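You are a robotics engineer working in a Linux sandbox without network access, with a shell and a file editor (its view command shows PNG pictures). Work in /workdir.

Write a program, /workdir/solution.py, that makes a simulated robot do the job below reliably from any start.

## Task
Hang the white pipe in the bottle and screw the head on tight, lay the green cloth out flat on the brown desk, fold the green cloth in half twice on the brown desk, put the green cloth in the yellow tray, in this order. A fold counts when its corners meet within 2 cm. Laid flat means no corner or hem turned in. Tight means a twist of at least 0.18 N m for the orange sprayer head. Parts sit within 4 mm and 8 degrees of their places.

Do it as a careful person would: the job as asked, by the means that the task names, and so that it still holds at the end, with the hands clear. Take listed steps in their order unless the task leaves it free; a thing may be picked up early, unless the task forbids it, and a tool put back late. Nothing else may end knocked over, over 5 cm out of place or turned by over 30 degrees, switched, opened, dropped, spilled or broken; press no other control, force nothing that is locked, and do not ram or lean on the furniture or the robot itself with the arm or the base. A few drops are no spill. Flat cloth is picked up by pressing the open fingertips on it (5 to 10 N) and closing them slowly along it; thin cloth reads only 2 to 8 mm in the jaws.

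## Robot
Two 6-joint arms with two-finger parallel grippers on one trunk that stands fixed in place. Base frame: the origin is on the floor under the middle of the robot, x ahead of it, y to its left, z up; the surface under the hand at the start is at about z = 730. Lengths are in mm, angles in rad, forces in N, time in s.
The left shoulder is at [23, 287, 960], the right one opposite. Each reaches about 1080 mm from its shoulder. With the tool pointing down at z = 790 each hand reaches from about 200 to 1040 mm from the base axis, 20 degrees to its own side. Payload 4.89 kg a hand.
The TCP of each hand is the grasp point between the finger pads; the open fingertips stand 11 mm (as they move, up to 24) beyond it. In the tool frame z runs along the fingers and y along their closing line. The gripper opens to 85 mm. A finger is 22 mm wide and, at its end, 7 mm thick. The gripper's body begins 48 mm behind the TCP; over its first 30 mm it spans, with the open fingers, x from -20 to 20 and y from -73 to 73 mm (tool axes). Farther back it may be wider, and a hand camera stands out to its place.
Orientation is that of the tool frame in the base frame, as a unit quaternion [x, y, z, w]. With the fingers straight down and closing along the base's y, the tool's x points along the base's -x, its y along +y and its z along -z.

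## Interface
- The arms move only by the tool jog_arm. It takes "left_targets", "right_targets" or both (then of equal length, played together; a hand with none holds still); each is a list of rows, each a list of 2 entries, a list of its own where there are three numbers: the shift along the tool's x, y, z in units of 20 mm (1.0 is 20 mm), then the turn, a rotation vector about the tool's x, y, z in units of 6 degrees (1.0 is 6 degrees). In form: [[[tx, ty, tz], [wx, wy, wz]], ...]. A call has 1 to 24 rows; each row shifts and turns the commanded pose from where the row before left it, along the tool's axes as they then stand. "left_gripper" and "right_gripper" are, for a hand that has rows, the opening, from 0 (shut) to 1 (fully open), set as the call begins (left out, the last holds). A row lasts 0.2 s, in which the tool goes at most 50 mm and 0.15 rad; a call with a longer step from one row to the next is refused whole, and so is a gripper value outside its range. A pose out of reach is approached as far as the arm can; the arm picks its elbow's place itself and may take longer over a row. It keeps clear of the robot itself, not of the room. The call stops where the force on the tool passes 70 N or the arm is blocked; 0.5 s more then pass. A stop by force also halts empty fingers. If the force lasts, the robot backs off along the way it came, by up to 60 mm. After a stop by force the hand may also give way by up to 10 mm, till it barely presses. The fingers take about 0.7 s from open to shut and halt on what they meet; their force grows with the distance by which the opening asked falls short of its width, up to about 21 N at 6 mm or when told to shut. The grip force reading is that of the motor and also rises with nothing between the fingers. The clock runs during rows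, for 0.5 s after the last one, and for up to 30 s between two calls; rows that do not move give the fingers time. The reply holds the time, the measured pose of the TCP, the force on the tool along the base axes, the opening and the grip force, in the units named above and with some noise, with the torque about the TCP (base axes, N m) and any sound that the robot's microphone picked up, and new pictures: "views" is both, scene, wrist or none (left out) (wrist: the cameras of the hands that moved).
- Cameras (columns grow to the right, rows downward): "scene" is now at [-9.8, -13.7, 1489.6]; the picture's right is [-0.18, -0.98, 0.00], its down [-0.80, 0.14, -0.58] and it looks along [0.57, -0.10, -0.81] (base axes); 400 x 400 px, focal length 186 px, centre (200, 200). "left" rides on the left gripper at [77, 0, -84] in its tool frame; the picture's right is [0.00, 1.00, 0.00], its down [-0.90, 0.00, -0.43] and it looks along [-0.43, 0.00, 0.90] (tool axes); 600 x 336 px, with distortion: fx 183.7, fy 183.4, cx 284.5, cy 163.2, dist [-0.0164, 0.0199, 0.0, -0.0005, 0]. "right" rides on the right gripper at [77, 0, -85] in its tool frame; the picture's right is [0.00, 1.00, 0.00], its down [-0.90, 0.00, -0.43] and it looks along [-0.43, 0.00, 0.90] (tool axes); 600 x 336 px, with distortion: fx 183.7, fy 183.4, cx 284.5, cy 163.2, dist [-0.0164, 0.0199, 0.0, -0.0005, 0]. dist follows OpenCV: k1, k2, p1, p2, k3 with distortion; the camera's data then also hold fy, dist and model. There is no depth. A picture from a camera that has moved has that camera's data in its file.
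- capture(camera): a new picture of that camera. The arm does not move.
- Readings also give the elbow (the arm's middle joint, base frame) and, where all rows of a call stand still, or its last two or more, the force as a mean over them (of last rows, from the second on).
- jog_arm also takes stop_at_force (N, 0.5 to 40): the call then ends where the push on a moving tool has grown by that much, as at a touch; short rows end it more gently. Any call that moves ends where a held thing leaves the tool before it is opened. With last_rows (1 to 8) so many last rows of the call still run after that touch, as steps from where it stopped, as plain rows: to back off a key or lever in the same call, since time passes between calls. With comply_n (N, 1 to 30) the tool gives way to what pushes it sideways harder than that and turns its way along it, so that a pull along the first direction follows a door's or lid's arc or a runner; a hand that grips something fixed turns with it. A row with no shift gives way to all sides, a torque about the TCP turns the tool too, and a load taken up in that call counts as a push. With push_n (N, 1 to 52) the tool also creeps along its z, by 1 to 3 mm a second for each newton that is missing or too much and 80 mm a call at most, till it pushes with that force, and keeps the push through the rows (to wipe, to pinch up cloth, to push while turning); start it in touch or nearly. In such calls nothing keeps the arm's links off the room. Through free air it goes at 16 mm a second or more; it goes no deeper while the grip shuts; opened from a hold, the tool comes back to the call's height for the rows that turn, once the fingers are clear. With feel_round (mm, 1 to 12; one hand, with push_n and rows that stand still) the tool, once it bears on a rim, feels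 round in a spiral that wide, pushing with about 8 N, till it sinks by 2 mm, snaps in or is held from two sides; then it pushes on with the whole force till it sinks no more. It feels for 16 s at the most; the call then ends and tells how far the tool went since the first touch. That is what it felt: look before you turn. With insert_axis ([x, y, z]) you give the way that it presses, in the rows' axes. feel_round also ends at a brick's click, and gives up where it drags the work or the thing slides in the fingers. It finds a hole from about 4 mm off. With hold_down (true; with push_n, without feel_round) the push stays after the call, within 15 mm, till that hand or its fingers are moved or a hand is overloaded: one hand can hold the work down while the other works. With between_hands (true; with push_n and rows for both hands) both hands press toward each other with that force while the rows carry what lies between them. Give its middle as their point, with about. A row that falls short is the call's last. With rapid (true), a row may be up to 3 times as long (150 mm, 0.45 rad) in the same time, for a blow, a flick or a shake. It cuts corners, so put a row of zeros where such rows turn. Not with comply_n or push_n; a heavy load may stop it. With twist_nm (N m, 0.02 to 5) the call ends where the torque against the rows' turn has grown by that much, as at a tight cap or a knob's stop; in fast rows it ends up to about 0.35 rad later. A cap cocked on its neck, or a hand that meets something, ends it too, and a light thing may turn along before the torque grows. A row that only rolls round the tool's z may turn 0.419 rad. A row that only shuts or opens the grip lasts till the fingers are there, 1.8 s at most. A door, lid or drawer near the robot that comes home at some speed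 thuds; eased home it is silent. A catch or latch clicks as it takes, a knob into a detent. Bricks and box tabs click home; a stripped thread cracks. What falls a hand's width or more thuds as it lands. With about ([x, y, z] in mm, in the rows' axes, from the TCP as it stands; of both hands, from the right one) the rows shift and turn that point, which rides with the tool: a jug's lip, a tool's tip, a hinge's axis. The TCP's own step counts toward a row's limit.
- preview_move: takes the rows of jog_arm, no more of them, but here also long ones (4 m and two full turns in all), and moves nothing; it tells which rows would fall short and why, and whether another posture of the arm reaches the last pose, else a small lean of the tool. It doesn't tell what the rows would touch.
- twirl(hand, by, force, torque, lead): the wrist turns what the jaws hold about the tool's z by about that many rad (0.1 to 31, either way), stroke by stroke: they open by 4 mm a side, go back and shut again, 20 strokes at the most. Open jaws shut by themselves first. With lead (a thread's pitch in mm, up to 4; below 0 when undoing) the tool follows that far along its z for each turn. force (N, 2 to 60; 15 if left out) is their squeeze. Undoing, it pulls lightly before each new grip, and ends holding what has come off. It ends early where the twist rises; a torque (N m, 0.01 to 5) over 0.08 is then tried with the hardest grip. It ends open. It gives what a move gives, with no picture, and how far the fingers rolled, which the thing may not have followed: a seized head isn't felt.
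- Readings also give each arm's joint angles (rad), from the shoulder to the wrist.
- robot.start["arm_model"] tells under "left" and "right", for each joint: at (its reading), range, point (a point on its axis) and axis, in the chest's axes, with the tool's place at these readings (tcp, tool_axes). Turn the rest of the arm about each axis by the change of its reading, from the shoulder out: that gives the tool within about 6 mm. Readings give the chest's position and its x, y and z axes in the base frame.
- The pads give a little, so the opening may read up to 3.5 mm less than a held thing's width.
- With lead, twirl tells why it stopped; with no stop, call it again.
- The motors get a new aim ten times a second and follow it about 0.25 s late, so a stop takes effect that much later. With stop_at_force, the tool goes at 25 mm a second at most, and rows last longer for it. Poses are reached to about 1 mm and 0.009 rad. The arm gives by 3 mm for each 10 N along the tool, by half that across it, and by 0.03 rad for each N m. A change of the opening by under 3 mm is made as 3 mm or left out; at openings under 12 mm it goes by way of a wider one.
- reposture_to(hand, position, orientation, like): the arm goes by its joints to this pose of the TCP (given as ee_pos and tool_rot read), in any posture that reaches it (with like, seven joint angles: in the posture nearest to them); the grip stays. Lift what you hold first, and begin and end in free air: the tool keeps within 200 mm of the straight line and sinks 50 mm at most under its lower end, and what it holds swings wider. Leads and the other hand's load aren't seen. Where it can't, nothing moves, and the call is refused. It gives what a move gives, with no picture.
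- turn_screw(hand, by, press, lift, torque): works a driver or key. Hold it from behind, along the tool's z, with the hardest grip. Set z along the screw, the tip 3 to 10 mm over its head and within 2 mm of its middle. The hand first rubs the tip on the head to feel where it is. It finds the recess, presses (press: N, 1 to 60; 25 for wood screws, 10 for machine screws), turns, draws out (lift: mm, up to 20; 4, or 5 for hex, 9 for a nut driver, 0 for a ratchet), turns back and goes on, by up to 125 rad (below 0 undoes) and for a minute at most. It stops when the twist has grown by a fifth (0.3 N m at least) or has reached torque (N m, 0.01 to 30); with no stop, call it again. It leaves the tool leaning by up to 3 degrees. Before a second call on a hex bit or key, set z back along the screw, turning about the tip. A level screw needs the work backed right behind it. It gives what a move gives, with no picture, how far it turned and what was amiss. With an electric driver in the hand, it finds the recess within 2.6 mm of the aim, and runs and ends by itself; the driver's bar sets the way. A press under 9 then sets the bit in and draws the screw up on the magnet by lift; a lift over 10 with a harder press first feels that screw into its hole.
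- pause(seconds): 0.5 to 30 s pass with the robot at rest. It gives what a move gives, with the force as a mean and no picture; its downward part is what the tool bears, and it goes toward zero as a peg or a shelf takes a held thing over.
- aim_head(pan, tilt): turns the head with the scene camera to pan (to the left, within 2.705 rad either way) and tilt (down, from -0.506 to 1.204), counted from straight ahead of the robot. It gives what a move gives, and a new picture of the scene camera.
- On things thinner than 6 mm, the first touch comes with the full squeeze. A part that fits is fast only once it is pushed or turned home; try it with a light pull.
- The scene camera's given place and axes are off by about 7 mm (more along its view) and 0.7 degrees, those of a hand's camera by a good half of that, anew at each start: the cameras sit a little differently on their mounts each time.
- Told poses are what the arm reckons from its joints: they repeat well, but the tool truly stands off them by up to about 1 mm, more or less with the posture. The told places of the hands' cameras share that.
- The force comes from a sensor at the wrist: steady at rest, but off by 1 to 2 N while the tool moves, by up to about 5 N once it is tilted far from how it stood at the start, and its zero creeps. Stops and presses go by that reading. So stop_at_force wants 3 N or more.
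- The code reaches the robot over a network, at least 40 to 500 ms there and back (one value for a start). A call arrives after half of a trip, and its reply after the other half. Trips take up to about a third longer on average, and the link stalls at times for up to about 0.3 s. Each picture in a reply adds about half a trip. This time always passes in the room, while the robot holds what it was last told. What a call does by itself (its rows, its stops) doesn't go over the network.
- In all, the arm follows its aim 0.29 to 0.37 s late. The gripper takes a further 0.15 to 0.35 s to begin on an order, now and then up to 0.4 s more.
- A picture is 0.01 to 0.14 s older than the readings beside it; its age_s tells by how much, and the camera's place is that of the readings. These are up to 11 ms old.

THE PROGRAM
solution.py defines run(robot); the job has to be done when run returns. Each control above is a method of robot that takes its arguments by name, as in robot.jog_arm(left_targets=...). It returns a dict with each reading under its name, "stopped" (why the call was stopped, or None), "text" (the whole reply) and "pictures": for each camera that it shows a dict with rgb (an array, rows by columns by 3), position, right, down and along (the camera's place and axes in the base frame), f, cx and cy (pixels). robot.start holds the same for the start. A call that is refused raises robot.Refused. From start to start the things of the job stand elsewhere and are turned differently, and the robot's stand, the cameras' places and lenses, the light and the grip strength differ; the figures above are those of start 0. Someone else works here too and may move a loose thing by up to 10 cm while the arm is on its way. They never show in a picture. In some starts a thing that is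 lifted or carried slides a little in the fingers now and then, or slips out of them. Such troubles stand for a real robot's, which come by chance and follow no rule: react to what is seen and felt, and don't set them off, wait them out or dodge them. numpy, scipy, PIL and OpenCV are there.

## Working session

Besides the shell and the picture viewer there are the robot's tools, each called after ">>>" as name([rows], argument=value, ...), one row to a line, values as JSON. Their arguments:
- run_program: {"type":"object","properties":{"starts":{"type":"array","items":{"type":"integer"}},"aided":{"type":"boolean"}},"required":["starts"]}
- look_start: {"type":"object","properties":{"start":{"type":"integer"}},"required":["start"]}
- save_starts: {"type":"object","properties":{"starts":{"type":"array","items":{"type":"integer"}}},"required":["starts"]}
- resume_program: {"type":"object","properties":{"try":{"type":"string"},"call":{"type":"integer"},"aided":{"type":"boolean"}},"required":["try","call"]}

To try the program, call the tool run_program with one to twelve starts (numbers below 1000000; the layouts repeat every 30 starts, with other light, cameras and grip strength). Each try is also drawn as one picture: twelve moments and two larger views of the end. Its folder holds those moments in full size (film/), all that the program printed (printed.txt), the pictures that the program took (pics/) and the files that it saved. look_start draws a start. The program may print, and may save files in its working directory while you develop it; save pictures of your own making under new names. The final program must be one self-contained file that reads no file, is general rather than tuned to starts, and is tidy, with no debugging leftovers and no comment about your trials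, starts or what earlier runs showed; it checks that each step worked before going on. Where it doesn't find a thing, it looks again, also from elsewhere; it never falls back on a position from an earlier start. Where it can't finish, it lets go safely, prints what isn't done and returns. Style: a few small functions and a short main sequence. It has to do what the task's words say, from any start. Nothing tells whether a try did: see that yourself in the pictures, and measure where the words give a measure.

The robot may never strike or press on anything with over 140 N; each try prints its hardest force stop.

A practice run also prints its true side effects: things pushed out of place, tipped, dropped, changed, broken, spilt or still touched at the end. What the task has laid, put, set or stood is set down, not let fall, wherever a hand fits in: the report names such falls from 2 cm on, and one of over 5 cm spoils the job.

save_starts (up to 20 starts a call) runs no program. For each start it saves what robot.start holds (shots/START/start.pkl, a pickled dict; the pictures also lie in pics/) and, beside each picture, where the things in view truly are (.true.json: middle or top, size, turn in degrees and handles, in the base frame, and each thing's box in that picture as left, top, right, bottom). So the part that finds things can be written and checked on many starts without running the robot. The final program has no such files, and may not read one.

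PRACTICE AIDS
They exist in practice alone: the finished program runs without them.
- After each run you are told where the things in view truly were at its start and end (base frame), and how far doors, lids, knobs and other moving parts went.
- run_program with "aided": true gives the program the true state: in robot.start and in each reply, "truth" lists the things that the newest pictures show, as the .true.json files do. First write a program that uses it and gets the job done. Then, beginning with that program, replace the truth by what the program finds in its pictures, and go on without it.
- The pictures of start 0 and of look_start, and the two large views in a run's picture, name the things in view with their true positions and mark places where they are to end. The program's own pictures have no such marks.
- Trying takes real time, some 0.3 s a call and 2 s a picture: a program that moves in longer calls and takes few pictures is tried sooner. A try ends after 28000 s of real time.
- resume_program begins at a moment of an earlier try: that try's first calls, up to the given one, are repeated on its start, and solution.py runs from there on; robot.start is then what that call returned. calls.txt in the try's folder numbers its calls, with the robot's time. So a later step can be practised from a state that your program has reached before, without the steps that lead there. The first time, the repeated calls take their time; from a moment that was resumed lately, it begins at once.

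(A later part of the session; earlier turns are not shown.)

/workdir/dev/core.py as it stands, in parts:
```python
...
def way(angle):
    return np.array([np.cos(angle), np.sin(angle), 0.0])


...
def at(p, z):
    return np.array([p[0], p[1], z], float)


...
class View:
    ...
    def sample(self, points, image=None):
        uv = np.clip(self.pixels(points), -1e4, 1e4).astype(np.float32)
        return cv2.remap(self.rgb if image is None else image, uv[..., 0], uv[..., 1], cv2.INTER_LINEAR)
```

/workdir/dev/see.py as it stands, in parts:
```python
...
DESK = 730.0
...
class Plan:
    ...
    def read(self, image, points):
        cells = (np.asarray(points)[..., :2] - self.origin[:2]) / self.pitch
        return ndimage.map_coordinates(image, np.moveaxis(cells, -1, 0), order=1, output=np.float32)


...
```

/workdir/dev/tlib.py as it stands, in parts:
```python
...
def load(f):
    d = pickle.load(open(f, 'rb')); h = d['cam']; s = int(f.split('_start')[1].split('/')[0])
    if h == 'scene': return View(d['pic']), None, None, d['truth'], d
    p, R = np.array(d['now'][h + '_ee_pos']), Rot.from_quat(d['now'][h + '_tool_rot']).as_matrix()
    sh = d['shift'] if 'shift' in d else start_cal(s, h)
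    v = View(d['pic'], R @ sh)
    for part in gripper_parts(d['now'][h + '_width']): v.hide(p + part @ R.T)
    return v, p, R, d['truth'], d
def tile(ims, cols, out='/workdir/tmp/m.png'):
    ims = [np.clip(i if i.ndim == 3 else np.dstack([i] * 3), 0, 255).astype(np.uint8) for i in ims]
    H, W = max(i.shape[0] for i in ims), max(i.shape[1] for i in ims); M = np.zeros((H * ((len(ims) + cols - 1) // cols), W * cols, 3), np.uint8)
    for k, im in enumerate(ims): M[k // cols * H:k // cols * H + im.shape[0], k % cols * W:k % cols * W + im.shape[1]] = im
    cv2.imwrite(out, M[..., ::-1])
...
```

```bash
cd /workdir/dev; cat flat.py arc.py fold.py e32.py
```

```text
def show(cs): log('corners', *[np.r_[c.fit * 100, c.place[:2], np.cross(*c.sides)[2]].round().astype(int) for c in cs])
def TK(robot): return np.array(robot.truth['green cloth']['own_corners'])
def which(robot, p): return int(np.argmin(np.linalg.norm(TK(robot)[:, :2] - p[:2], axis=1)))
def handed(c): return np.cross(*c.sides)[2] > 0
V = {}

def pinch_corner(rig, hand, c, k, prefer=np.pi):
    j = 1 - k
    return pinch(rig, hand, c.place + 18 * (c.sides[0] + c.sides[1]), across(c.sides[j], prefer))

def take_tip(rig, cloth):
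    tip, inward = cloth.tip(unit([.4, 1, 0]))
    drag(rig, {'left': (tip + 4 * inward, across(inward))}, -75 * inward)
    cloth = survey(rig, tip - 35 * inward, 260); cs = cloth.corners(); show(cs)
    tip, inward = cloth.tip(-inward)
    for c in cs:
        if c.fit > 0.5 and dist(c.place, tip) < 30:
            log('! clean'); return pinch_corner(rig, 'left', c, 1), unit(sum(c.sides)), handed(c)
    return pinch(rig, 'left', tip + 16 * inward, across(inward)), inward, None

def unfurl(rig, y, cloth):
    held, inward, face = take_tip(rig, cloth)
    R0 = rig.pose('left')[1]; trailed = False; ways = [-Y, -Y + 2 * X, -Y - 2 * X]
    for step in range(7):
        if rig.width('left') < .4: return
        if not trailed:
            rig.go('right', *PARK['right'])
            trail(rig, y + 30, turned(R0, inward, ways[step // 2 % 3]))
        trailed = not trailed
        cloth = survey(rig, [510, y - 40, 0], 330 if trailed else 400, 'right')
        A = at(rig.pose('left')[0], DESK); cs = [c for c in cloth.corners() if c.fit > .5 and dist(c.place, A) > 190]; show(cs)
        near = [(c, k) for c in cs if c.fit > 0.55 for k in (0, 1) if dist(A, c.place) < SIDES[k] + 5 and c.sides[k] @ unit(A - c.place) > (0.7 if handed(c) == (not face) and face is not None else 0.9)]
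        if near:
            c, k = near[0]; log('! B%d/%d' % (which(rig.robot, c.place), k))
            if pinch_corner(rig, 'right', c, k):
                ahead = np.sign(np.cross(c.sides[k], c.sides[1 - k])[2])
                span = fling_both(rig, y, {'left': turned(R0, inward, -Y - ahead * X), 'right': turned(rig.pose('right')[1], c.sides[k], Y)}, SIDES[k] + 10, SIDES[1 - k] - 15, ahead)
                if span < SIDES[k] - 25 and rig.width('right') > .4: return ahead
                trailed = True
            let_go(rig, ['right'])
        elif trailed:
            hems = sorted([(*hem_spot(cloth, c, k, 70), c, k) for c in cs if dist(c.place, A) > 280 for k in (0, 1)], key=lambda o: o[1])
            if hems and hems[0][1] < 14:
                p, _, c, k = hems[0]; e, n = c.sides[k], c.sides[1 - k]; log('! hem%d/%d' % (which(rig.robot, c.place), k))
                ahead = -np.sign(np.cross(e, n)[2]) * -1; n = n + 0.5 * e
            else:
                tip, n = cloth.tip(-Y); e = normal(n); p = tip + 45 * n; ahead = 1; log('! tip')
            if pinch(rig, 'right', p, across(e)):
                fling_both(rig, y, {'left': turned(R0, inward, -Y), 'right': turned(rig.pose('right')[1], n, Y)}, 380, 245, ahead, 550 + 140 * ahead)
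            let_go(rig, ['right'])

def spread(rig, y, a, b, k):
    if all(pinch_corner(rig, h, c, k, np.pi - SIDE[h] * .5) for h, c in zip(HANDS, (a, b))):
        ahead = np.sign(np.cross(b.sides[k], b.sides[1 - k])[2])
        fling_both(rig, y, {h: turned(rig.pose(h)[1], c.sides[k], -SIDE[h] * Y) for h, c in zip(HANDS, (a, b))}, SIDES[k] - 38, SIDES[1 - k] - 15, ahead)
        return ahead

def report(cloth):
    b = cloth.box(); log('! [%dx%d g%d a%d]' % (b.depth, b.width, max(cloth.gaps()), cloth.area() / SIDES[0] / SIDES[1] * 100))

def lies_flat(cloth, slack=0):
    b = cloth.box()
    return min(b.depth, b.width) > 267 - slack and max(b.depth, b.width) > 305 - slack and max(cloth.gaps()) < 17 + slack and cloth.area() > 0.89 * SIDES[0] * SIDES[1] - 300 * slack

def lay_flat(rig, y, cloth):
    for n in range(6):
        cs = cloth.corners(); show(cs); edges = open_edges(cs)
        ahead = spread(rig, y, *edges[0]) if edges and cloth.area() > 30000 else unfurl(rig, y, cloth)
        let_go(rig, HANDS); rig.go('right', *PARK['right'])
        cloth = survey(rig, [530, y, 0], 440); report(cloth)
        if ahead and lies_flat(cloth, 22):
            b = cloth.box()
            drag(rig, {h: (b.middle - ahead * (b.depth / 2 - 20) * b.ahead + SIDE[h] * (b.width / 2 - 22) * b.left, tool_down(np.pi)) for h in HANDS}, -ahead * 50 * b.ahead)
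            rig.go('right', *PARK['right'])
            cloth = survey(rig, b.middle - ahead * 50 * b.ahead - 30 * X, 440); report(cloth)
        if lies_flat(cloth, n): return cloth, ahead

def pairs(robot):
    K = TK(robot); return [int(dist(K[i], K[j])) for i, j in combinations(range(4), 2)]


def state(robot, tag):
    K = TK(robot); log('!', tag, pairs(robot), 'z', [int(z - 730) for z in K[:, 2]], 't%d' % (robot.truth['green cloth']['top_z'] - 730))

def pinch_all(rig, spots, opening=42, press=7):
    touch_down(rig, spots, opening)
    rig.jog({h: [STILL] * 5 for h in spots}, {h: 0 for h in spots}, push_n=press)
    rig.travel({h: [(rig.pose(h)[0] + 6 * UP, None)] for h in spots}, step=4, grip={h: 0 for h in spots})
    log('! p', *[rig.width(h) for h in spots])

def tip_of(rig, hand):
    p, R = rig.pose(hand); return p + 25 * R[:, 2]

def arc(rig, ends, forward, lean, rise=0.8):
    routes = {}
    for h, end in ends.items():
        start, R0 = tip_of(rig, h), rig.pose(h)[1]; routes[h] = []
        for a in np.arange(1, 13) / 12:
            R = turn(np.cross(UP, forward) * lean * a) @ R0
            tip = start + (end - start) * (1 - np.cos(np.pi * a)) / 2 + UP * np.sin(np.pi * a) * dist(start, end) / 2 * rise
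            routes[h].append((tip - 25 * R[:, 2], R))
    rig.travel(routes, step=18)

def release(rig, hands, forward, lean):
    rig.travel({h: [(rig.pose(h)[0] + 27 * np.sin(lean) * UP + 5 * forward, None)] * 2 for h in hands}, grip={h: 55 for h in hands})
    rig.travel({h: [(rig.pose(h)[0] - 80 * rig.pose(h)[1][:, 2], None)] for h in hands})

def iron(rig, spots, forward, height):
    rig.travel({h: [(at(p - 42 * forward, 850), R), (at(p - 42 * forward, TOUCH + height), R)] for h, (p, R) in spots.items()}, grip={h: 0 for h in spots})
    rig.travel({h: [(at(p - 8 * forward, TOUCH + height), R)] for h, (p, R) in spots.items()}, step=8)
    rig.jog({h: [STILL] * 3 for h in spots}, push_n=6)
    lift(rig, spots, 60)

def far_edge(robot, forward, n):
    K = TK(robot); return K[np.argsort(-K @ forward)[:n]]


def offs(robot, tag, f, side):
    K = TK(robot); low = np.argsort(K[:, 2]); m = K.mean(0)
    log('!', tag, 'max%d' % max(pairs(robot)), *['%d/%d/%d' % ((k - m) @ f, (k - m) @ side, k[2] - 730) for k in K], 't%d' % (robot.truth['green cloth']['top_z'] - 730))

def press(rig, spots, force=8):
    touch_down(rig, spots, 0)
    rig.jog({h: [STILL] * 2 for h in spots}, push_n=force)
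    lift(rig, spots, 60)

def edge_middle(rig, hand, ends):
    corners = [c.place for c in Cloth(rig.look(hand), np.mean(ends, 0)).corners()]
    found = [min(corners, key=lambda p: dist(p, end), default=end) for end in ends]
    good = all(dist(p, end) < 22 for p, end in zip(found, ends))
    K = TK(rig.robot); T = np.mean([K[which(rig.robot, e)] for e in ends], 0)
    log('! e', (np.mean(found, 0) - T)[:2].round().astype(int) if good else None, (np.mean(ends, 0) - T)[:2].round().astype(int))
    return np.mean(found if good else ends, 0)

def fold_once(rig, y, cloth, ahead):
    b = cloth.box(); turns = {h: across(b.ahead, SIDE[h] * np.pi / 2) for h in HANDS}
    sides = {h: b.middle + SIDE[h] * (b.width / 2 + 1) * b.left for h in HANDS}
    press(rig, {h: (sides[h] + ahead * (b.depth / 2 - 19) * b.ahead - SIDE[h] * 19 * b.left, turns[h]) for h in HANDS})
    rig.travel({h: [(at(sides[h], 880), turns[h])] for h in HANDS}, grip={h: 85 for h in HANDS})
    sides = {h: edge_middle(rig, h, [sides[h] + s * b.depth / 2 * b.ahead for s in (1, -1)]) for h in HANDS}
    pinch_all(rig, {h: (sides[h] - SIDE[h] * 15 * b.left, turns[h]) for h in HANDS}, 52, 7)
    fling_both(rig, y, {h: turned(rig.pose(h)[1], b.ahead, X) for h in HANDS}, b.width - 30, b.depth / 2 - 15, 1, 630)
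    let_go(rig, HANDS, 35); rig.go('right', *PARK['right']); state(rig.robot, 'F1')
    cloth = survey(rig, [560, y, 0], 330); report(cloth)
    return cloth

def tcp_for(tip, R):
    return tip - 25 * R[:, 2]

def scoop(rig, corner, along, inward, hem):
    rig.go('left', *PARK['left'])
    H = tool_down(heading_and_lean(across(along, -np.pi / 2))[0], 0.3 * inward)
    pinch_all(rig, {'right': (corner + 32 * inward + 11 * along - 25 * H[:, 2] * [1, 1, 0], H)}, 36, 7)
    Q = turn(UP * 0.22 * np.cross(along, inward)[2]) @ turn(np.cross(UP, inward) * 0.42)
    top = corner + 0.5 * hem * along + 72 * inward + (hem - 18) * UP; start = tip_of(rig, 'right')
    mid = start + (top - start) * [0.35, 0.35, 0.7]
    rig.travel({'right': [(tcp_for(mid, H), H), (tcp_for(top, Q @ H), Q @ H)]}, step=12)
    R = Q @ np.column_stack([-UP, np.cross(inward, -UP), inward])
    p = top + (hem / 2 - 19) * R[:, 0] - 28 * R[:, 2]
    rig.travel({'left': [(p - 90 * R[:, 2] + 110 * UP, R), (p - 60 * R[:, 2], R)]}, grip={'left': 75})
    rig.go('left', p, R, step=10)
    rig.grip('left', 0, 3); log('! w', rig.width('left'))
    rig.grip('right', 22, 2); rig.shift('right', -90 * (Q @ H)[:, 2])

def fold_twice(rig, y, cloth):
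    b = cloth.box(); L, W = (314, 138) if b.width > 295 else (276, 157); f, side = -b.left, b.ahead
    F = b.middle - b.depth / 2 * side - b.width / 2 * f
    scoop(rig, F + W * side, -side, f, W)
    R = tool_down(bearing(-side), -1.05 * f)
    rig.go('left', tcp_for(at(F + W / 2 * side + 15 * f, DESK + 17), R), R, step=10); state(rig.robot, 'flat')
    cloth = survey(rig, F + 20 * side + 120 * f, 330, 'right'); rig.go('right', *PARK['right'])
    b = cloth.box(); tip = at(tip_of(rig, 'left'), DESK); f, side = -b.left, b.ahead
    F1, F2 = [cloth.tip(out)[0] + 6 * out for out in (unit(-f - side), unit(f - side))]
    T1, T2 = far_edge(rig.robot, -f, 2).mean(0), far_edge(rig.robot, f, 2).mean(0)
    log('! err', (F1 - T1)[:2].round().astype(int), (F2 - T2)[:2].round().astype(int))
    depth, lateral = (tip - F1) @ f, (tip - F1) @ side; log('! d%d l%d L%d' % (depth, lateral, L - (F2 - tip) @ f))
    R = tool_down(bearing(-side), -1.05 * f); rig.go('left', rig.pose('left')[0], R)
    arc(rig, {'left': at(F2 - (depth + 4) * f + lateral * side, DESK + 14)}, f, 1.05 + 0.6, 0.75)
    rig.travel({'left': [(rig.pose('left')[0] + 10 * UP, None)] * 2}, grip={'left': 24})
    rig.shift('left', -70 * rig.pose('left')[1][:, 2], step=15); offs(rig.robot, 'F2', f, side)
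    rig.go('left', *PARK['left'])
    press(rig, {'right': (F2 + 19 * (side - f), across(side - f, np.pi))}); offs(rig.robot, 'P', f, side)
    cloth = survey(rig, F2 - 80 * f + 40 * side, 280, 'right'); report(cloth)
    return f, side, L / 2, W

def plough(rig, K, d, c):
    R = across(normal(d), bearing(-d)); opening = min(85, 2 * (c + 11) + 22)
    touch_down(rig, {'right': (K + c * d, R)}, opening)
    if rig.pose('right')[0][2] < TOUCH - 11: rig.shift('right', -6 * UP, step=2, stop_at_force=4)
    for mm in (opening - 14, opening - 32):
        rig.grip('right', mm, 2, push_n=4)
    rig.grip('right', 0, 5, push_n=5)
    rig.go('right', rig.pose('right')[0] + 6 * UP, grip=0, step=4); log('! w', rig.width('right'))
    return R

def transfer(rig, f, side, L, W, c, mode):
    Ks = TK(rig.robot); d = unit(side - f); log('! c%d %s' % (c, mode))
    K = at(Ks.mean(0), DESK)
    R = plough(rig, K, d, c); offs(rig.robot, 'pl', f, side); p = K + c * d
    if rig.width('right') < 0.5: return False
    rig.look('right')
    rig.travel({'right': [(at(p + 30 * d, TOUCH + 70), R), (at(p + 90 * d, TOUCH + 170), R), (at(p + 120 * d, TOUCH + 260), R), (at(p + 140 * d, TOUCH + 205), R)]}, step=20); offs(rig.robot, 'air', f, side)
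    rig.go('left', *camera_pose(at(p + 140 * d + 300 * Y, 900), np.pi / 2, 1.25), grip=85); rig.look('left'); rig.go('left', *PARK['left'])
    if mode == 'slow':
        rig.travel({'right': [(at(p + 135 * d, TOUCH + 180), R), (at(p + 100 * d, TOUCH + 135), R), (at(p + 40 * d, TOUCH + 60), R), (at(p - 10 * d, TOUCH + 20), R), (at(p - 25 * d, TOUCH + 3), R)]}, step=12)
    else:
        rig.jog({'right': [[(R.T @ (-s * d + z * UP) / 20).tolist(), [0, 0, 0]] for s, z in [(-40, 0), (75, -45), (65, -75), (40, -60)]]}, rapid=True)
        rig.travel({'right': [(at(p - 15 * d, TOUCH + 12), R), (at(p - 25 * d, TOUCH + 3), R)]}, step=12)
    rig.grip('right', 40, 2); lift(rig, ['right']); offs(rig.robot, 'T', f, side)
    cloth = survey(rig, p + 60 * d, 280, 'right'); report(cloth)
    return max(pairs(rig.robot)) < 25

def run(robot):
    robot, rig = begin(robot); y = work_y(robot) if 'yellow tray' in robot.truth else 150
    n = layout(robot)
    done = lay_flat(rig, y, survey(rig, np.array(robot.truth['green cloth']['centre']), 280))
    if done:
        log('! |'); y = max(y, 170)
        cloth = fold_once(rig, y, done[0], done[1] or 1)
        stack = fold_twice(rig, y, cloth)
        if max(pairs(robot)) < 30:
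            modes = ['slow', 'fling'][::1 if n % 2 else -1]
            transfer(rig, *stack, [16, 22, 28][n % 3], modes[0]) and transfer(rig, *stack, [16, 22, 28][n % 3], modes[1])
```

```bash
cd /workdir/dev; cat bottle.py e33.py tlib.py sq.sh raw.py sheet.py
```

```text
# ---- The bottle

FLOOR, RIM, NECK = DESK + 4, DESK + 53, DESK + 154
BASE = {hand: np.array([60.0, 420.0 * SIDE[hand], DESK]) for hand in HANDS}


def rolled(hand, p, R, lowest, highest):
    """R turned about the fingers' direction until the wrist's roll lies between two angles."""
    roll = posture(hand, p, R)[2]
    return R @ turn(UP * (np.clip(roll, lowest, highest) - roll))


def fly(rig, hand, p, R, grip=None, height=985):
    """Goes to a pose over the tray without touching the bottle."""
    here = rig.pose(hand)[0]
    rig.travel({hand: [(at(here, max(here[2], height)), None)]})
    rig.travel({hand: [(at(p, max(p[2], height)), R), (p, R)]}, grip=None if grip is None else {hand: grip})
    rig.go(hand, p, R)


def slide_tray(rig, tray, bottle, by):
    """Takes the tray by its rim and slides it over the desk."""
    u = way(tray.heading)
    sides = [(tray.place + s * half * n, n) for n, half in ((u, 130), (normal(u), 108)) for s in (1, -1)]
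    middle, n = max((s for s in sides if dist(s[0][:2], bottle[:2]) > 85), key=lambda s: s[0][1])
    p = at(middle + 30 * normal(n) * np.sign((middle - bottle) @ normal(n)), RIM + 2)
    R = across(n)
    fly(rig, 'right', p + 50 * UP, R, 50)
    rig.go('right', p, R, step=8, stop_at_force=5)
    log('! rim', rig.grip('right', 0, 3))
    rig.go('right', p + by, R, step=10); rig.go('right', p + by, R)
    let_go(rig, ['right'], 40)


def room_needed(tray, bottle):
    """The shift of the tray that keeps the right arm off the wall and brings the bottle within the left arm's reach."""
    by = max(-275 - tray.place[1], 0) * Y
    gap = BASE['left'] - at(bottle + by, DESK)
    return by + unit(gap) * max(np.linalg.norm(gap) - 990, 0)


def pipe_grasp(pipe):
    out = way(pipe.heading)
    R = tool_down(pipe.heading, 0.2 * out)
    p = at(pipe.place + 79 * out - 13 * R[:, 2], FLOOR + 27.5)
    return p, rolled('right', p, R, -2.95, 2.95)


def head_grasp(head):
    p = at(head.place, FLOOR + 51)
    return p, min((tool_down(head.heading + a) for a in (0, np.pi)), key=lambda R: abs(posture('right', p, R)[2]))


def pick(rig, kind, grasp, opening, width, tray):
    for _ in range(4):
        thing = locate(rig, kind, tray.place)
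        p, R = grasp(thing)
        fly(rig, 'right', p - 85 * R[:, 2], R, 60)
        again = detect(kind, rig.look('right'), thing.place, rig)
        if again and dist(again.place, thing.place) < 10:
            p, R = grasp(again)
            rig.settle('right', p - 45 * R[:, 2], R, opening)
            rig.go('right', p, R, step=5, stop_at_force=4)
            if not rig.now['stopped'] and abs(rig.grip('right', 0, 3) - width) < 2.5:
                rig.go('right', at(p, 985), step=20); rig.look('right')
                if abs(rig.width('right') - width) < 2.5:
                    return again, p, R
            rig.grip('right', opening, 2)
    raise Trouble('could not pick up the ' + kind)


def over_neck(rig, neck, R):
    """Looks straight down on the bottle; tells where its neck is."""
    for _ in range(4):
        fly(rig, 'right', at(neck - R @ CAMERA_AT, 965), R)
        bottle = detect('bottle', rig.look('right'), neck, rig)
        if dist(bottle.place, neck) < 12:
            return bottle.place
        neck = bottle.place
    raise Trouble('lost the bottle')


def upright(neck, down):
    """The most comfortable rotation of the right hand that makes the tool direction `down` point down."""
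    def strain(R):
        poses = [(at(neck, NECK + z), R) for z in (15, 180)]
        _, bend, roll, _, forearm = posture('right', *poses[0])
        return abs(bend - 1.7) + 0.3 * abs(roll) + max(-480 - forearm[1], 0) + 99 * (not all(reachable('right', *pose) for pose in poses))
    turns = [tool_down(h, -1.3 * way(h)) for h in np.arange(0, 2 * np.pi, 0.1)]
    return min((turn(np.cross(R @ down, -UP)) @ R for R in turns), key=strain)


def hang_pipe(rig, tray, neck):
    pipe, p, R = pick(rig, 'pipe', pipe_grasp, 30, 10.8, tray)
    down = R.T @ unit(-way(pipe.heading) - 0.07 * UP) * [1, 0, 1]
    top = R.T @ (at(pipe.place + 77 * way(pipe.heading), FLOOR + 12.5) - p) * [1, 0, 1]
    neck = over_neck(rig, neck, tool_down(np.pi))
    R = upright(neck, down); aside = 70 * unit(at(tray.place - neck, 0))
    log('! up', posture('right', at(neck, 900), R)[:3])
    rig.go('right', at(neck + aside, 1000), tool_down(heading_and_lean(R)[0]))
    rig.settle('right', at(neck + aside, NECK + 175) - R @ top, R); rig.look('right')
    rig.settle('right', at(neck, NECK + 170) - R @ top, R); rig.look('right')
    rig.go('right', at(neck, NECK + 40) - R @ top, R, step=5, stop_at_force=3)
    rig.go('right', at(neck, NECK + 10) - R @ top, R, step=2, stop_at_force=4)
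    log('! seat', (rig.pose('right')[0] + R @ top)[2] - NECK, rig.now['stopped'] and 'stop')
    rig.grip('right', 35, 2); rig.shift('right', 70 * UP)
    return over_neck(rig, neck, tool_down(np.pi))


def hold_bottle(rig, neck):
    toward = way(bearing(neck - BASE['left']) - 0.15)
    R = tool_down(bearing(-toward), -toward)
    p = at(neck, FLOOR + 84) - 8 * R[:, 2]
    rig.go('left', p - 130 * R[:, 2] + 40 * UP, R, grip=85)
    rig.settle('left', p - 70 * R[:, 2], R)
    rig.go('left', p, R, step=8, stop_at_force=6)
    log('! hold', rig.grip('left', 0, 3), rig.force('left'))


def twist(rig, angle, step):
    n = int(np.ceil(angle / step))
    rig.jog({'right': [[[0, 0, 0], [0, 0, np.degrees(angle / n) / 6]]] * n + [STILL] * 2}, push_n=8, twist_nm=0.15)
    return rig.now['right_torque'][2]


def regrip(rig, neck):
    rig.shift('right', 2.5 * UP); p, R = rig.pose('right')
    rig.grip('right', 55, 2)
    rig.travel({'right': [(p + 45 * UP, R), (p + 45 * UP, R @ turn(-UP * np.pi / 2)), (p + 45 * UP, R @ turn(-UP * np.pi))]})
    rig.settle('right', at(neck, p[2] + 20), R @ turn(-UP * np.pi))
    rig.go('right', at(neck, p[2]), step=5, stop_at_force=5)
    rig.grip('right', 0, 3)


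def screw_head(rig, tray, neck):
    pick(rig, 'head', head_grasp, 45, 24.8, tray)
    R = rolled('right', at(neck, 930), tool_down(np.pi), -2.85, -2.85)
    neck = over_neck(rig, neck, R)
    rig.settle('right', at(neck, NECK + 70), R); rig.look('right')
    rig.go('right', at(neck, NECK + 30), R, step=3, stop_at_force=5)
    log('! touch', rig.pose('right')[0][2] - NECK)
    rig.jog({'right': [STILL] * 3}, push_n=12)
    log('! t', twist(rig, 5.7, 0.25), rig.pose('right')[0][2] - NECK)
    hold_bottle(rig, neck)
    for _ in range(12):
        room = 2.9 - posture('right', *rig.pose('right'))[2]
        if room < 0.15:
            regrip(rig, neck); continue
        torque = twist(rig, min(room, 0.07) if rig.now['right_torque'][2] > 0.1 else room, 0.1)
        log('! t', torque, rig.pose('right')[0][2] - NECK)
        if torque > 0.3: break
    rig.shift('right', 2.5 * UP); let_go(rig, ['right'], 55)
    rig.grip('left', 85, 2); rig.shift('left', -120 * rig.pose('left')[1][:, 2]); rig.go('left', *PARK['left'])

Thing = namedtuple("Thing", "fit place heading")
def detect(kind, view, around, rig):
    T = rig.robot.truth; t = T[{'tray': 'yellow tray', 'pipe': 'suction pipe', 'head': 'orange sprayer head', 'bottle': 'small bottle'}[kind]]
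    c, a = at(t['centre'], DESK), np.radians(t['yaw'])
    if kind == 'pipe': return Thing(1, c, np.radians(T['yellow tray']['yaw']) - np.pi / 2)
    if kind == 'head': return Thing(1, c + 14.5 * way(a), a + np.pi)
    return Thing(1, c, a)

def locate(rig, kind, around):
    fly(rig, 'right', *camera_pose(at(around, 1090), np.pi, 0.25), 85)
    return detect(kind, rig.look('right'), around, rig)

def run(robot):
    robot, rig = begin(robot)
    rig.go('left', *PARK['left'])
    tray = locate(rig, 'tray', np.array(robot.truth['yellow tray']['centre']) + [15, 20, 0]); neck = detect('bottle', None, None, rig).place
    by = room_needed(tray, neck); log('! by', by.round())
    if np.linalg.norm(by) > 15:
        slide_tray(rig, tray, neck, by); tray = locate(rig, 'tray', tray.place + by); neck = detect('bottle', None, None, rig).place
    neck = hang_pipe(rig, tray, neck)
    screw_head(rig, tray, neck)
    tray = locate(rig, 'tray', tray.place)
    T = robot.truth; log('! end', np.array(T['orange sprayer head']['centre'])[2], np.array(T['suction pipe']['centre'])[2], (T['orange sprayer head']['yaw'] - T['small bottle']['yaw']) % 360)
    if np.linalg.norm(by) > 15: slide_tray(rig, tray, neck, -by)
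import pickle, glob, copy, sys, os
exec(open('/workdir/dev/core.py').read()); exec(open('/workdir/dev/see.py').read())
np.set_printoptions(precision=1, suppress=True, linewidth=170)
_cal = {}
def start_cal(s, h):
    if (s, h) not in _cal:
        d = pickle.load(open(f'/workdir/shots/{s}/start.pkl', 'rb'))
        _cal[s, h] = camera_error(View(d['pictures'][h]), np.array(d[h + '_ee_pos']), Rot.from_quat(d[h + '_tool_rot']).as_matrix())
    return _cal[s, h]
def load(f):
    d = pickle.load(open(f, 'rb')); h = d['cam']; s = int(f.split('_start')[1].split('/')[0])
    if h == 'scene': return View(d['pic']), None, None, d['truth'], d
    p, R = np.array(d['now'][h + '_ee_pos']), Rot.from_quat(d['now'][h + '_tool_rot']).as_matrix()
    sh = d['shift'] if 'shift' in d else start_cal(s, h)
    v = View(d['pic'], R @ sh)
    for part in gripper_parts(d['now'][h + '_width']): v.hide(p + part @ R.T)
    return v, p, R, d['truth'], d
def tile(ims, cols, out='/workdir/tmp/m.png'):
    ims = [np.clip(i if i.ndim == 3 else np.dstack([i] * 3), 0, 255).astype(np.uint8) for i in ims]
    H, W = max(i.shape[0] for i in ims), max(i.shape[1] for i in ims); M = np.zeros((H * ((len(ims) + cols - 1) // cols), W * cols, 3), np.uint8)
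    for k, im in enumerate(ims): M[k // cols * H:k // cols * H + im.shape[0], k % cols * W:k % cols * W + im.shape[1]] = im
    cv2.imwrite(out, M[..., ::-1])
import json
def start_truth(s):
    T = {}
    for f in sorted(glob.glob(f'/workdir/shots/{s}/pics/*.true.json')):
        j = json.load(open(f)); T.update({x['name']: x for x in (j if isinstance(j, list) else j['things'])})
    return T
#!/bin/bash
# sq.sh run: compact sequence; part after '|' only with a second argument
python3 /workdir/dev/seq.py $1 | sed -e 's/p(\([0-9.]*\)\/[0-9]*)/p\1/g' -e "s/'//g" -e 's/, /,/g' | if [ -n "$2" ]; then sed -e 's/}.*|/} /' -e 's/ p([^)]*)//g' -e 's/#[0-9]*:[0-9]* //g'; else cat; fi
#!/usr/bin/env python3
"""raw.py run cols who starts [x0 x1 y0 y1 scale]: raw crops of the captures whose caller matches"""
exec(open('/workdir/dev/tlib.py').read())
run, cols, key, starts = sys.argv[1], int(sys.argv[2]), sys.argv[3], sys.argv[4].split(','); ims = []
x0, x1, y0, y1, sc = [float(a) for a in sys.argv[5:10]] if len(sys.argv) > 5 else (116, 452, 0, 336, 1)
for s in starts:
    for f in sorted(glob.glob(f'/workdir/runs/{run}_start{s}/c*.pkl')):
        d = pickle.load(open(f, 'rb'))
        if not d['who'].startswith(tuple(key.split(','))): continue
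        im = np.asarray(d['pic']['rgb']).astype(np.float32); im = np.clip(im * 115 / max(np.median(im), 30), 0, 255).astype(np.uint8)
        im = cv2.resize(im[int(y0):int(y1), int(x0):int(x1)], None, fx=sc, fy=sc, interpolation=cv2.INTER_CUBIC)
        cv2.putText(im, s + '/' + f[-7:-4], (2, 12), 0, .4, (255, 255, 255)); ims.append(im)
tile(ims, cols)
#!/usr/bin/env python3
"""sheet.py run cols pitch half [who-substring] [starts]: top views of the survey captures, one row per start"""
exec(open('/workdir/dev/tlib.py').read())
run, cols, pitch, half = sys.argv[1], int(sys.argv[2]), float(sys.argv[3]), float(sys.argv[4]); key = sys.argv[5] if len(sys.argv) > 5 else 'survey'
ims = []
for r in sorted(glob.glob(f'/workdir/runs/{run}_start*'), key=lambda r: int(r.split('start')[1])):
    if len(sys.argv) > 6 and r.split('start')[1] not in sys.argv[6].split(','): continue
    row = []
    for f in sorted(glob.glob(r + '/c*.pkl')):
        d = pickle.load(open(f, 'rb'))
        if key not in d['who'] or d['cam'] == 'scene': continue
        v, p, R, T, d = load(f); c = T.get('green cloth')
        ctr = np.array(c['centre'] if c else v.eye, float); P = Plan(v, ctr, half, 731, pitch)
        im = np.ascontiguousarray(np.clip(P.rgb[::-1, ::-1] * 115 / max(np.median(P.rgb[P.seen]), 30), 0, 255).astype(np.uint8))
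        for i, k in enumerate(c['own_corners'] if c else []):
            u = (int((ctr[1] + half - k[1]) / pitch), int((ctr[0] + half - k[0]) / pitch))
            cv2.circle(im, u, 2, (255, 0, 0), -1); cv2.putText(im, str(i), (u[0] + 3, u[1] - 3), 0, .35, (255, 255, 0))
        cv2.putText(im, r.split('start')[1] + '/' + f[-7:-4] + (' %.2f' % c['lies_open'] if c else ''), (2, 10), 0, .35, (255, 255, 255)); row.append(im)
    if cols > 0: ims += (row + [np.zeros((1, 1, 3))] * cols)[:cols] if len(row) <= cols else row[-cols:]
    else: ims += row
tile(ims, int(os.environ.get('W', abs(cols))))
```

```bash
cd /workdir/dev; ls ../runs | tail -30; ls ../shots/0 ../shots/0/pics; cat ../shots/0/pics/*scene*.true.json | head -150
```

```text
039_start0
039_start1
039_start10
039_start11
039_start3
039_start5
039_start6
039_start7
039_start8
039_start9
040_start0
040_start1
040_start10
040_start11
040_start14
040_start16
040_start3
040_start4
040_start5
040_start6
040_start8
040_start9
041_start10
041_start14
041_start17
041_start2
041_start21
041_start26
041_start4
041_start7
../shots/0:
pics
start.pkl

../shots/0/pics:
000_left.json
000_left.png
000_left.true.json
000_right.json
000_right.png
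000_right.true.json
000_scene.json
000_scene.png
000_scene.true.json
{"time_s": 0.0, "things": [{"name": "small bottle", "centre": [513.0, -252.0, 809.0], "size": [54.0, 54.0, 150.0], "yaw": 88.0, "tilt": 0, "foot_top_z": [734.0, 884.0], "box": [222, 173, 235, 198]}, {"name": "suction pipe", "centre": [563.0, -395.0, 741.0], "size": [23.0, 23.0, 154.0], "yaw": 88.0, "tilt": 86, "foot_top_z": [723.0, 760.0], "box": [246, 171, 256, 194]}, {"name": "orange sprayer head", "centre": [613.0, -270.0, 764.0], "size": [79.0, 32.0, 60.0], "yaw": 88.0, "tilt": 0, "foot_top_z": [734.0, 794.0], "box": [219, 171, 234, 183]}, {"name": "green cloth", "centre": [594.0, 196.0, 753.0], "corners": [[551.0, 287.0, 731.0], [587.0, 111.0, 731.0], [629.0, 97.0, 747.0], [641.0, 296.0, 732.0]], "top_z": 801.0, "own_corners": [[619.0, 189.0, 734.0], [629.0, 97.0, 747.0], [576.0, 127.0, 737.0], [641.0, 296.0, 732.0]], "lies_open": 0.19, "box": [115, 185, 155, 207]}, {"name": "brown desk", "top": [613.0, -95.0, 730.0], "size": [1180.0, 826.0], "yaw": -90.0}, {"name": "round tray", "top": [566.0, -333.0, 734.0], "size": [230.0, 186.0], "yaw": 88.0}, {"name": "yellow tray", "centre": [566.0, -333.0, 756.0], "size": [270.0, 226.0, 53.0], "yaw": 88.0, "tilt": 0, "foot_top_z": [730.0, 783.0], "box": [211, 161, 274, 203]}]}
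```

```bash
cd /workdir/dev; cat > t_a.py <<'E'
exec(open('/workdir/dev/tlib.py').read())
ims=[]
for s in (2,4,7,10,14,17,21,26):
    fs=sorted(glob.glob(f'/workdir/runs/041_start{s}/c*.pkl'))
    print(s,[(f[-7:-4],pickle.load(open(f,'rb'))['who'][:14]) for f in fs])
    v,p,R,T,d=load(fs[0])
    ims.append(cv2.resize(v.rgb[20:300,130:450],None,fx=1.1,fy=1.1))
tile(ims,4)
E
python3 t_a.py | head -3
```

```text
2 [('005', 'locate'), ('009', 'locate<pick<ha'), ('013', 'pick<hang_pipe'), ('019', 'pick<hang_pipe'), ('023', 'over_neck<hang'), ('027', 'hang_pipe'), ('030', 'hang_pipe'), ('039', 'over_neck<hang'), ('043', 'locate<pick<sc'), ('047', 'pick<screw_hea'), ('053', 'pick<screw_hea'), ('057', 'over_neck<scre'), ('060', 'screw_head'), ('114', 'locate')]
4 [('005', 'locate'), ('009', 'locate<pick<ha'), ('013', 'pick<hang_pipe'), ('019', 'pick<hang_pipe'), ('023', 'over_neck<hang'), ('027', 'hang_pipe'), ('030', 'hang_pipe'), ('039', 'over_neck<hang'), ('043', 'locate<pick<sc'), ('047', 'pick<screw_hea'), ('053', 'pick<screw_hea'), ('058', 'over_neck<scre'), ('061', 'screw_head'), ('115', 'locate')]
7 [('005', 'locate'), ('018', 'locate'), ('022', 'locate<pick<ha'), ('026', 'pick<hang_pipe'), ('032', 'pick<hang_pipe'), ('036', 'over_neck<hang'), ('040', 'hang_pipe'), ('043', 'hang_pipe'), ('052', 'over_neck<hang'), ('056', 'locate<pick<sc'), ('060', 'pick<screw_hea'), ('066', 'pick<screw_hea'), ('070', 'over_neck<scre'), ('073', 'screw_head'), ('127', 'locate')]
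```

View /workdir/tmp/m.png

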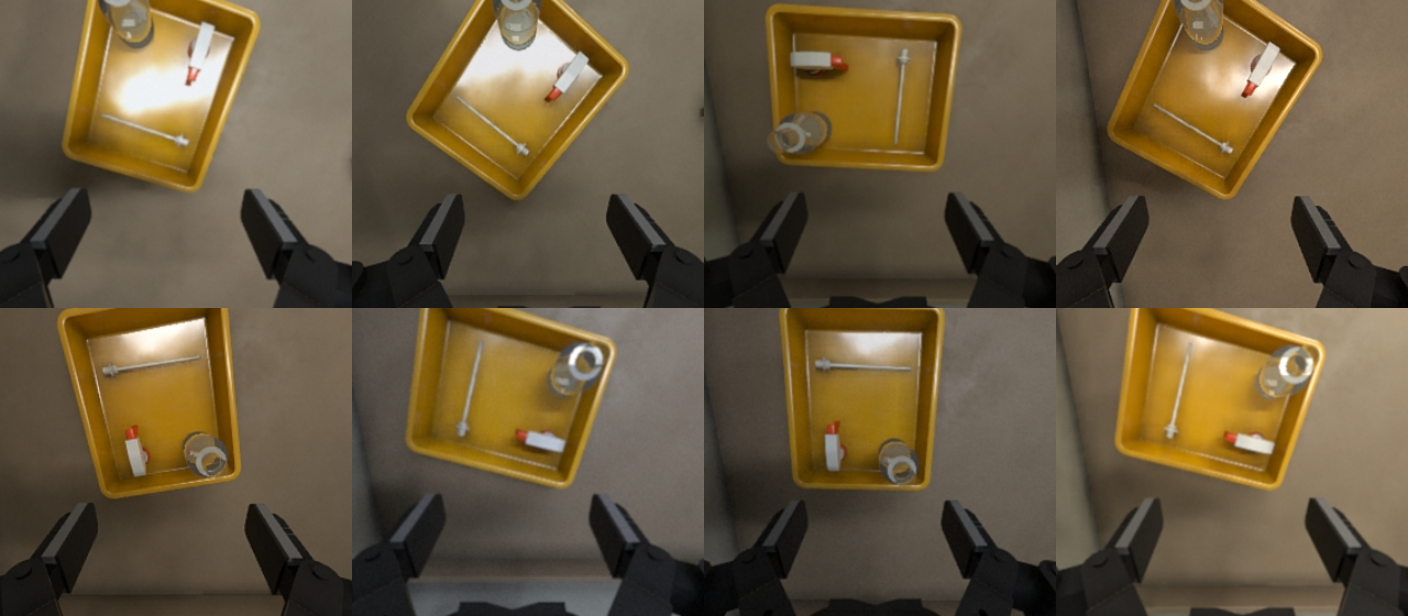

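```bash
cd /workdir/dev; cat > t_a.py <<'E'
exec(open('/workdir/dev/tlib.py').read())
def truth(kind,T):
    t = T[{'tray': 'yellow tray', 'pipe': 'suction pipe', 'head': 'orange sprayer head', 'bottle': 'small bottle'}[kind]]
    c, a = at(t['centre'], DESK), np.radians(t['yaw'])
    if kind == 'pipe': return c, np.radians(T['yellow tray']['yaw']) - np.pi / 2
    if kind == 'head': return c + 14.5 * way(a), a + np.pi
    return c, a
def crop(v,c,a,z,hu,hv,pitch=0.4):
    u,w=np.meshgrid(np.arange(-hu,hu,pitch),np.arange(-hv,hv,pitch))
    return v.sample(at(c,z)+u[...,None]*way(a)-w[...,None]*way(a+np.pi/2))
if __name__=='__main__':
  rows=[]
  for s in (2,4,7,10,14,17,21,26):
    fs=sorted(glob.glob(f'/workdir/runs/041_start{s}/c*.pkl')); D=[load(f) for f in fs]
    g=lambda who,k=0:[x for x in D if x[4]['who'].startswith(who)][k]
    T0=g('locate<pick<ha')[3]
    r=[]
    for who,kind,z,hu,hv,k in (('locate<pick<ha','pipe',742,90,25,0),('pick<hang','pipe',742,90,25,0),('locate<pick<ha','head',794,60,25,0),('pick<screw','head',794,60,25,0),('over_neck<hang','bottle',856,30,25,0),('over_neck<hang','bottle',856,30,25,1)):
        v=g(who,k)[0]; T=dict(T0); T.update({n:t for n,t in g(who,k)[3].items() if n=='small bottle'})
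        r.append(crop(v,*truth(kind,T),z,hu,hv,0.5))
    rows.append(np.hstack(r))
  rows.append(np.mean(rows,0))
  tile(rows,1)
E
python3 t_a.py
```

```text
(no output)
```

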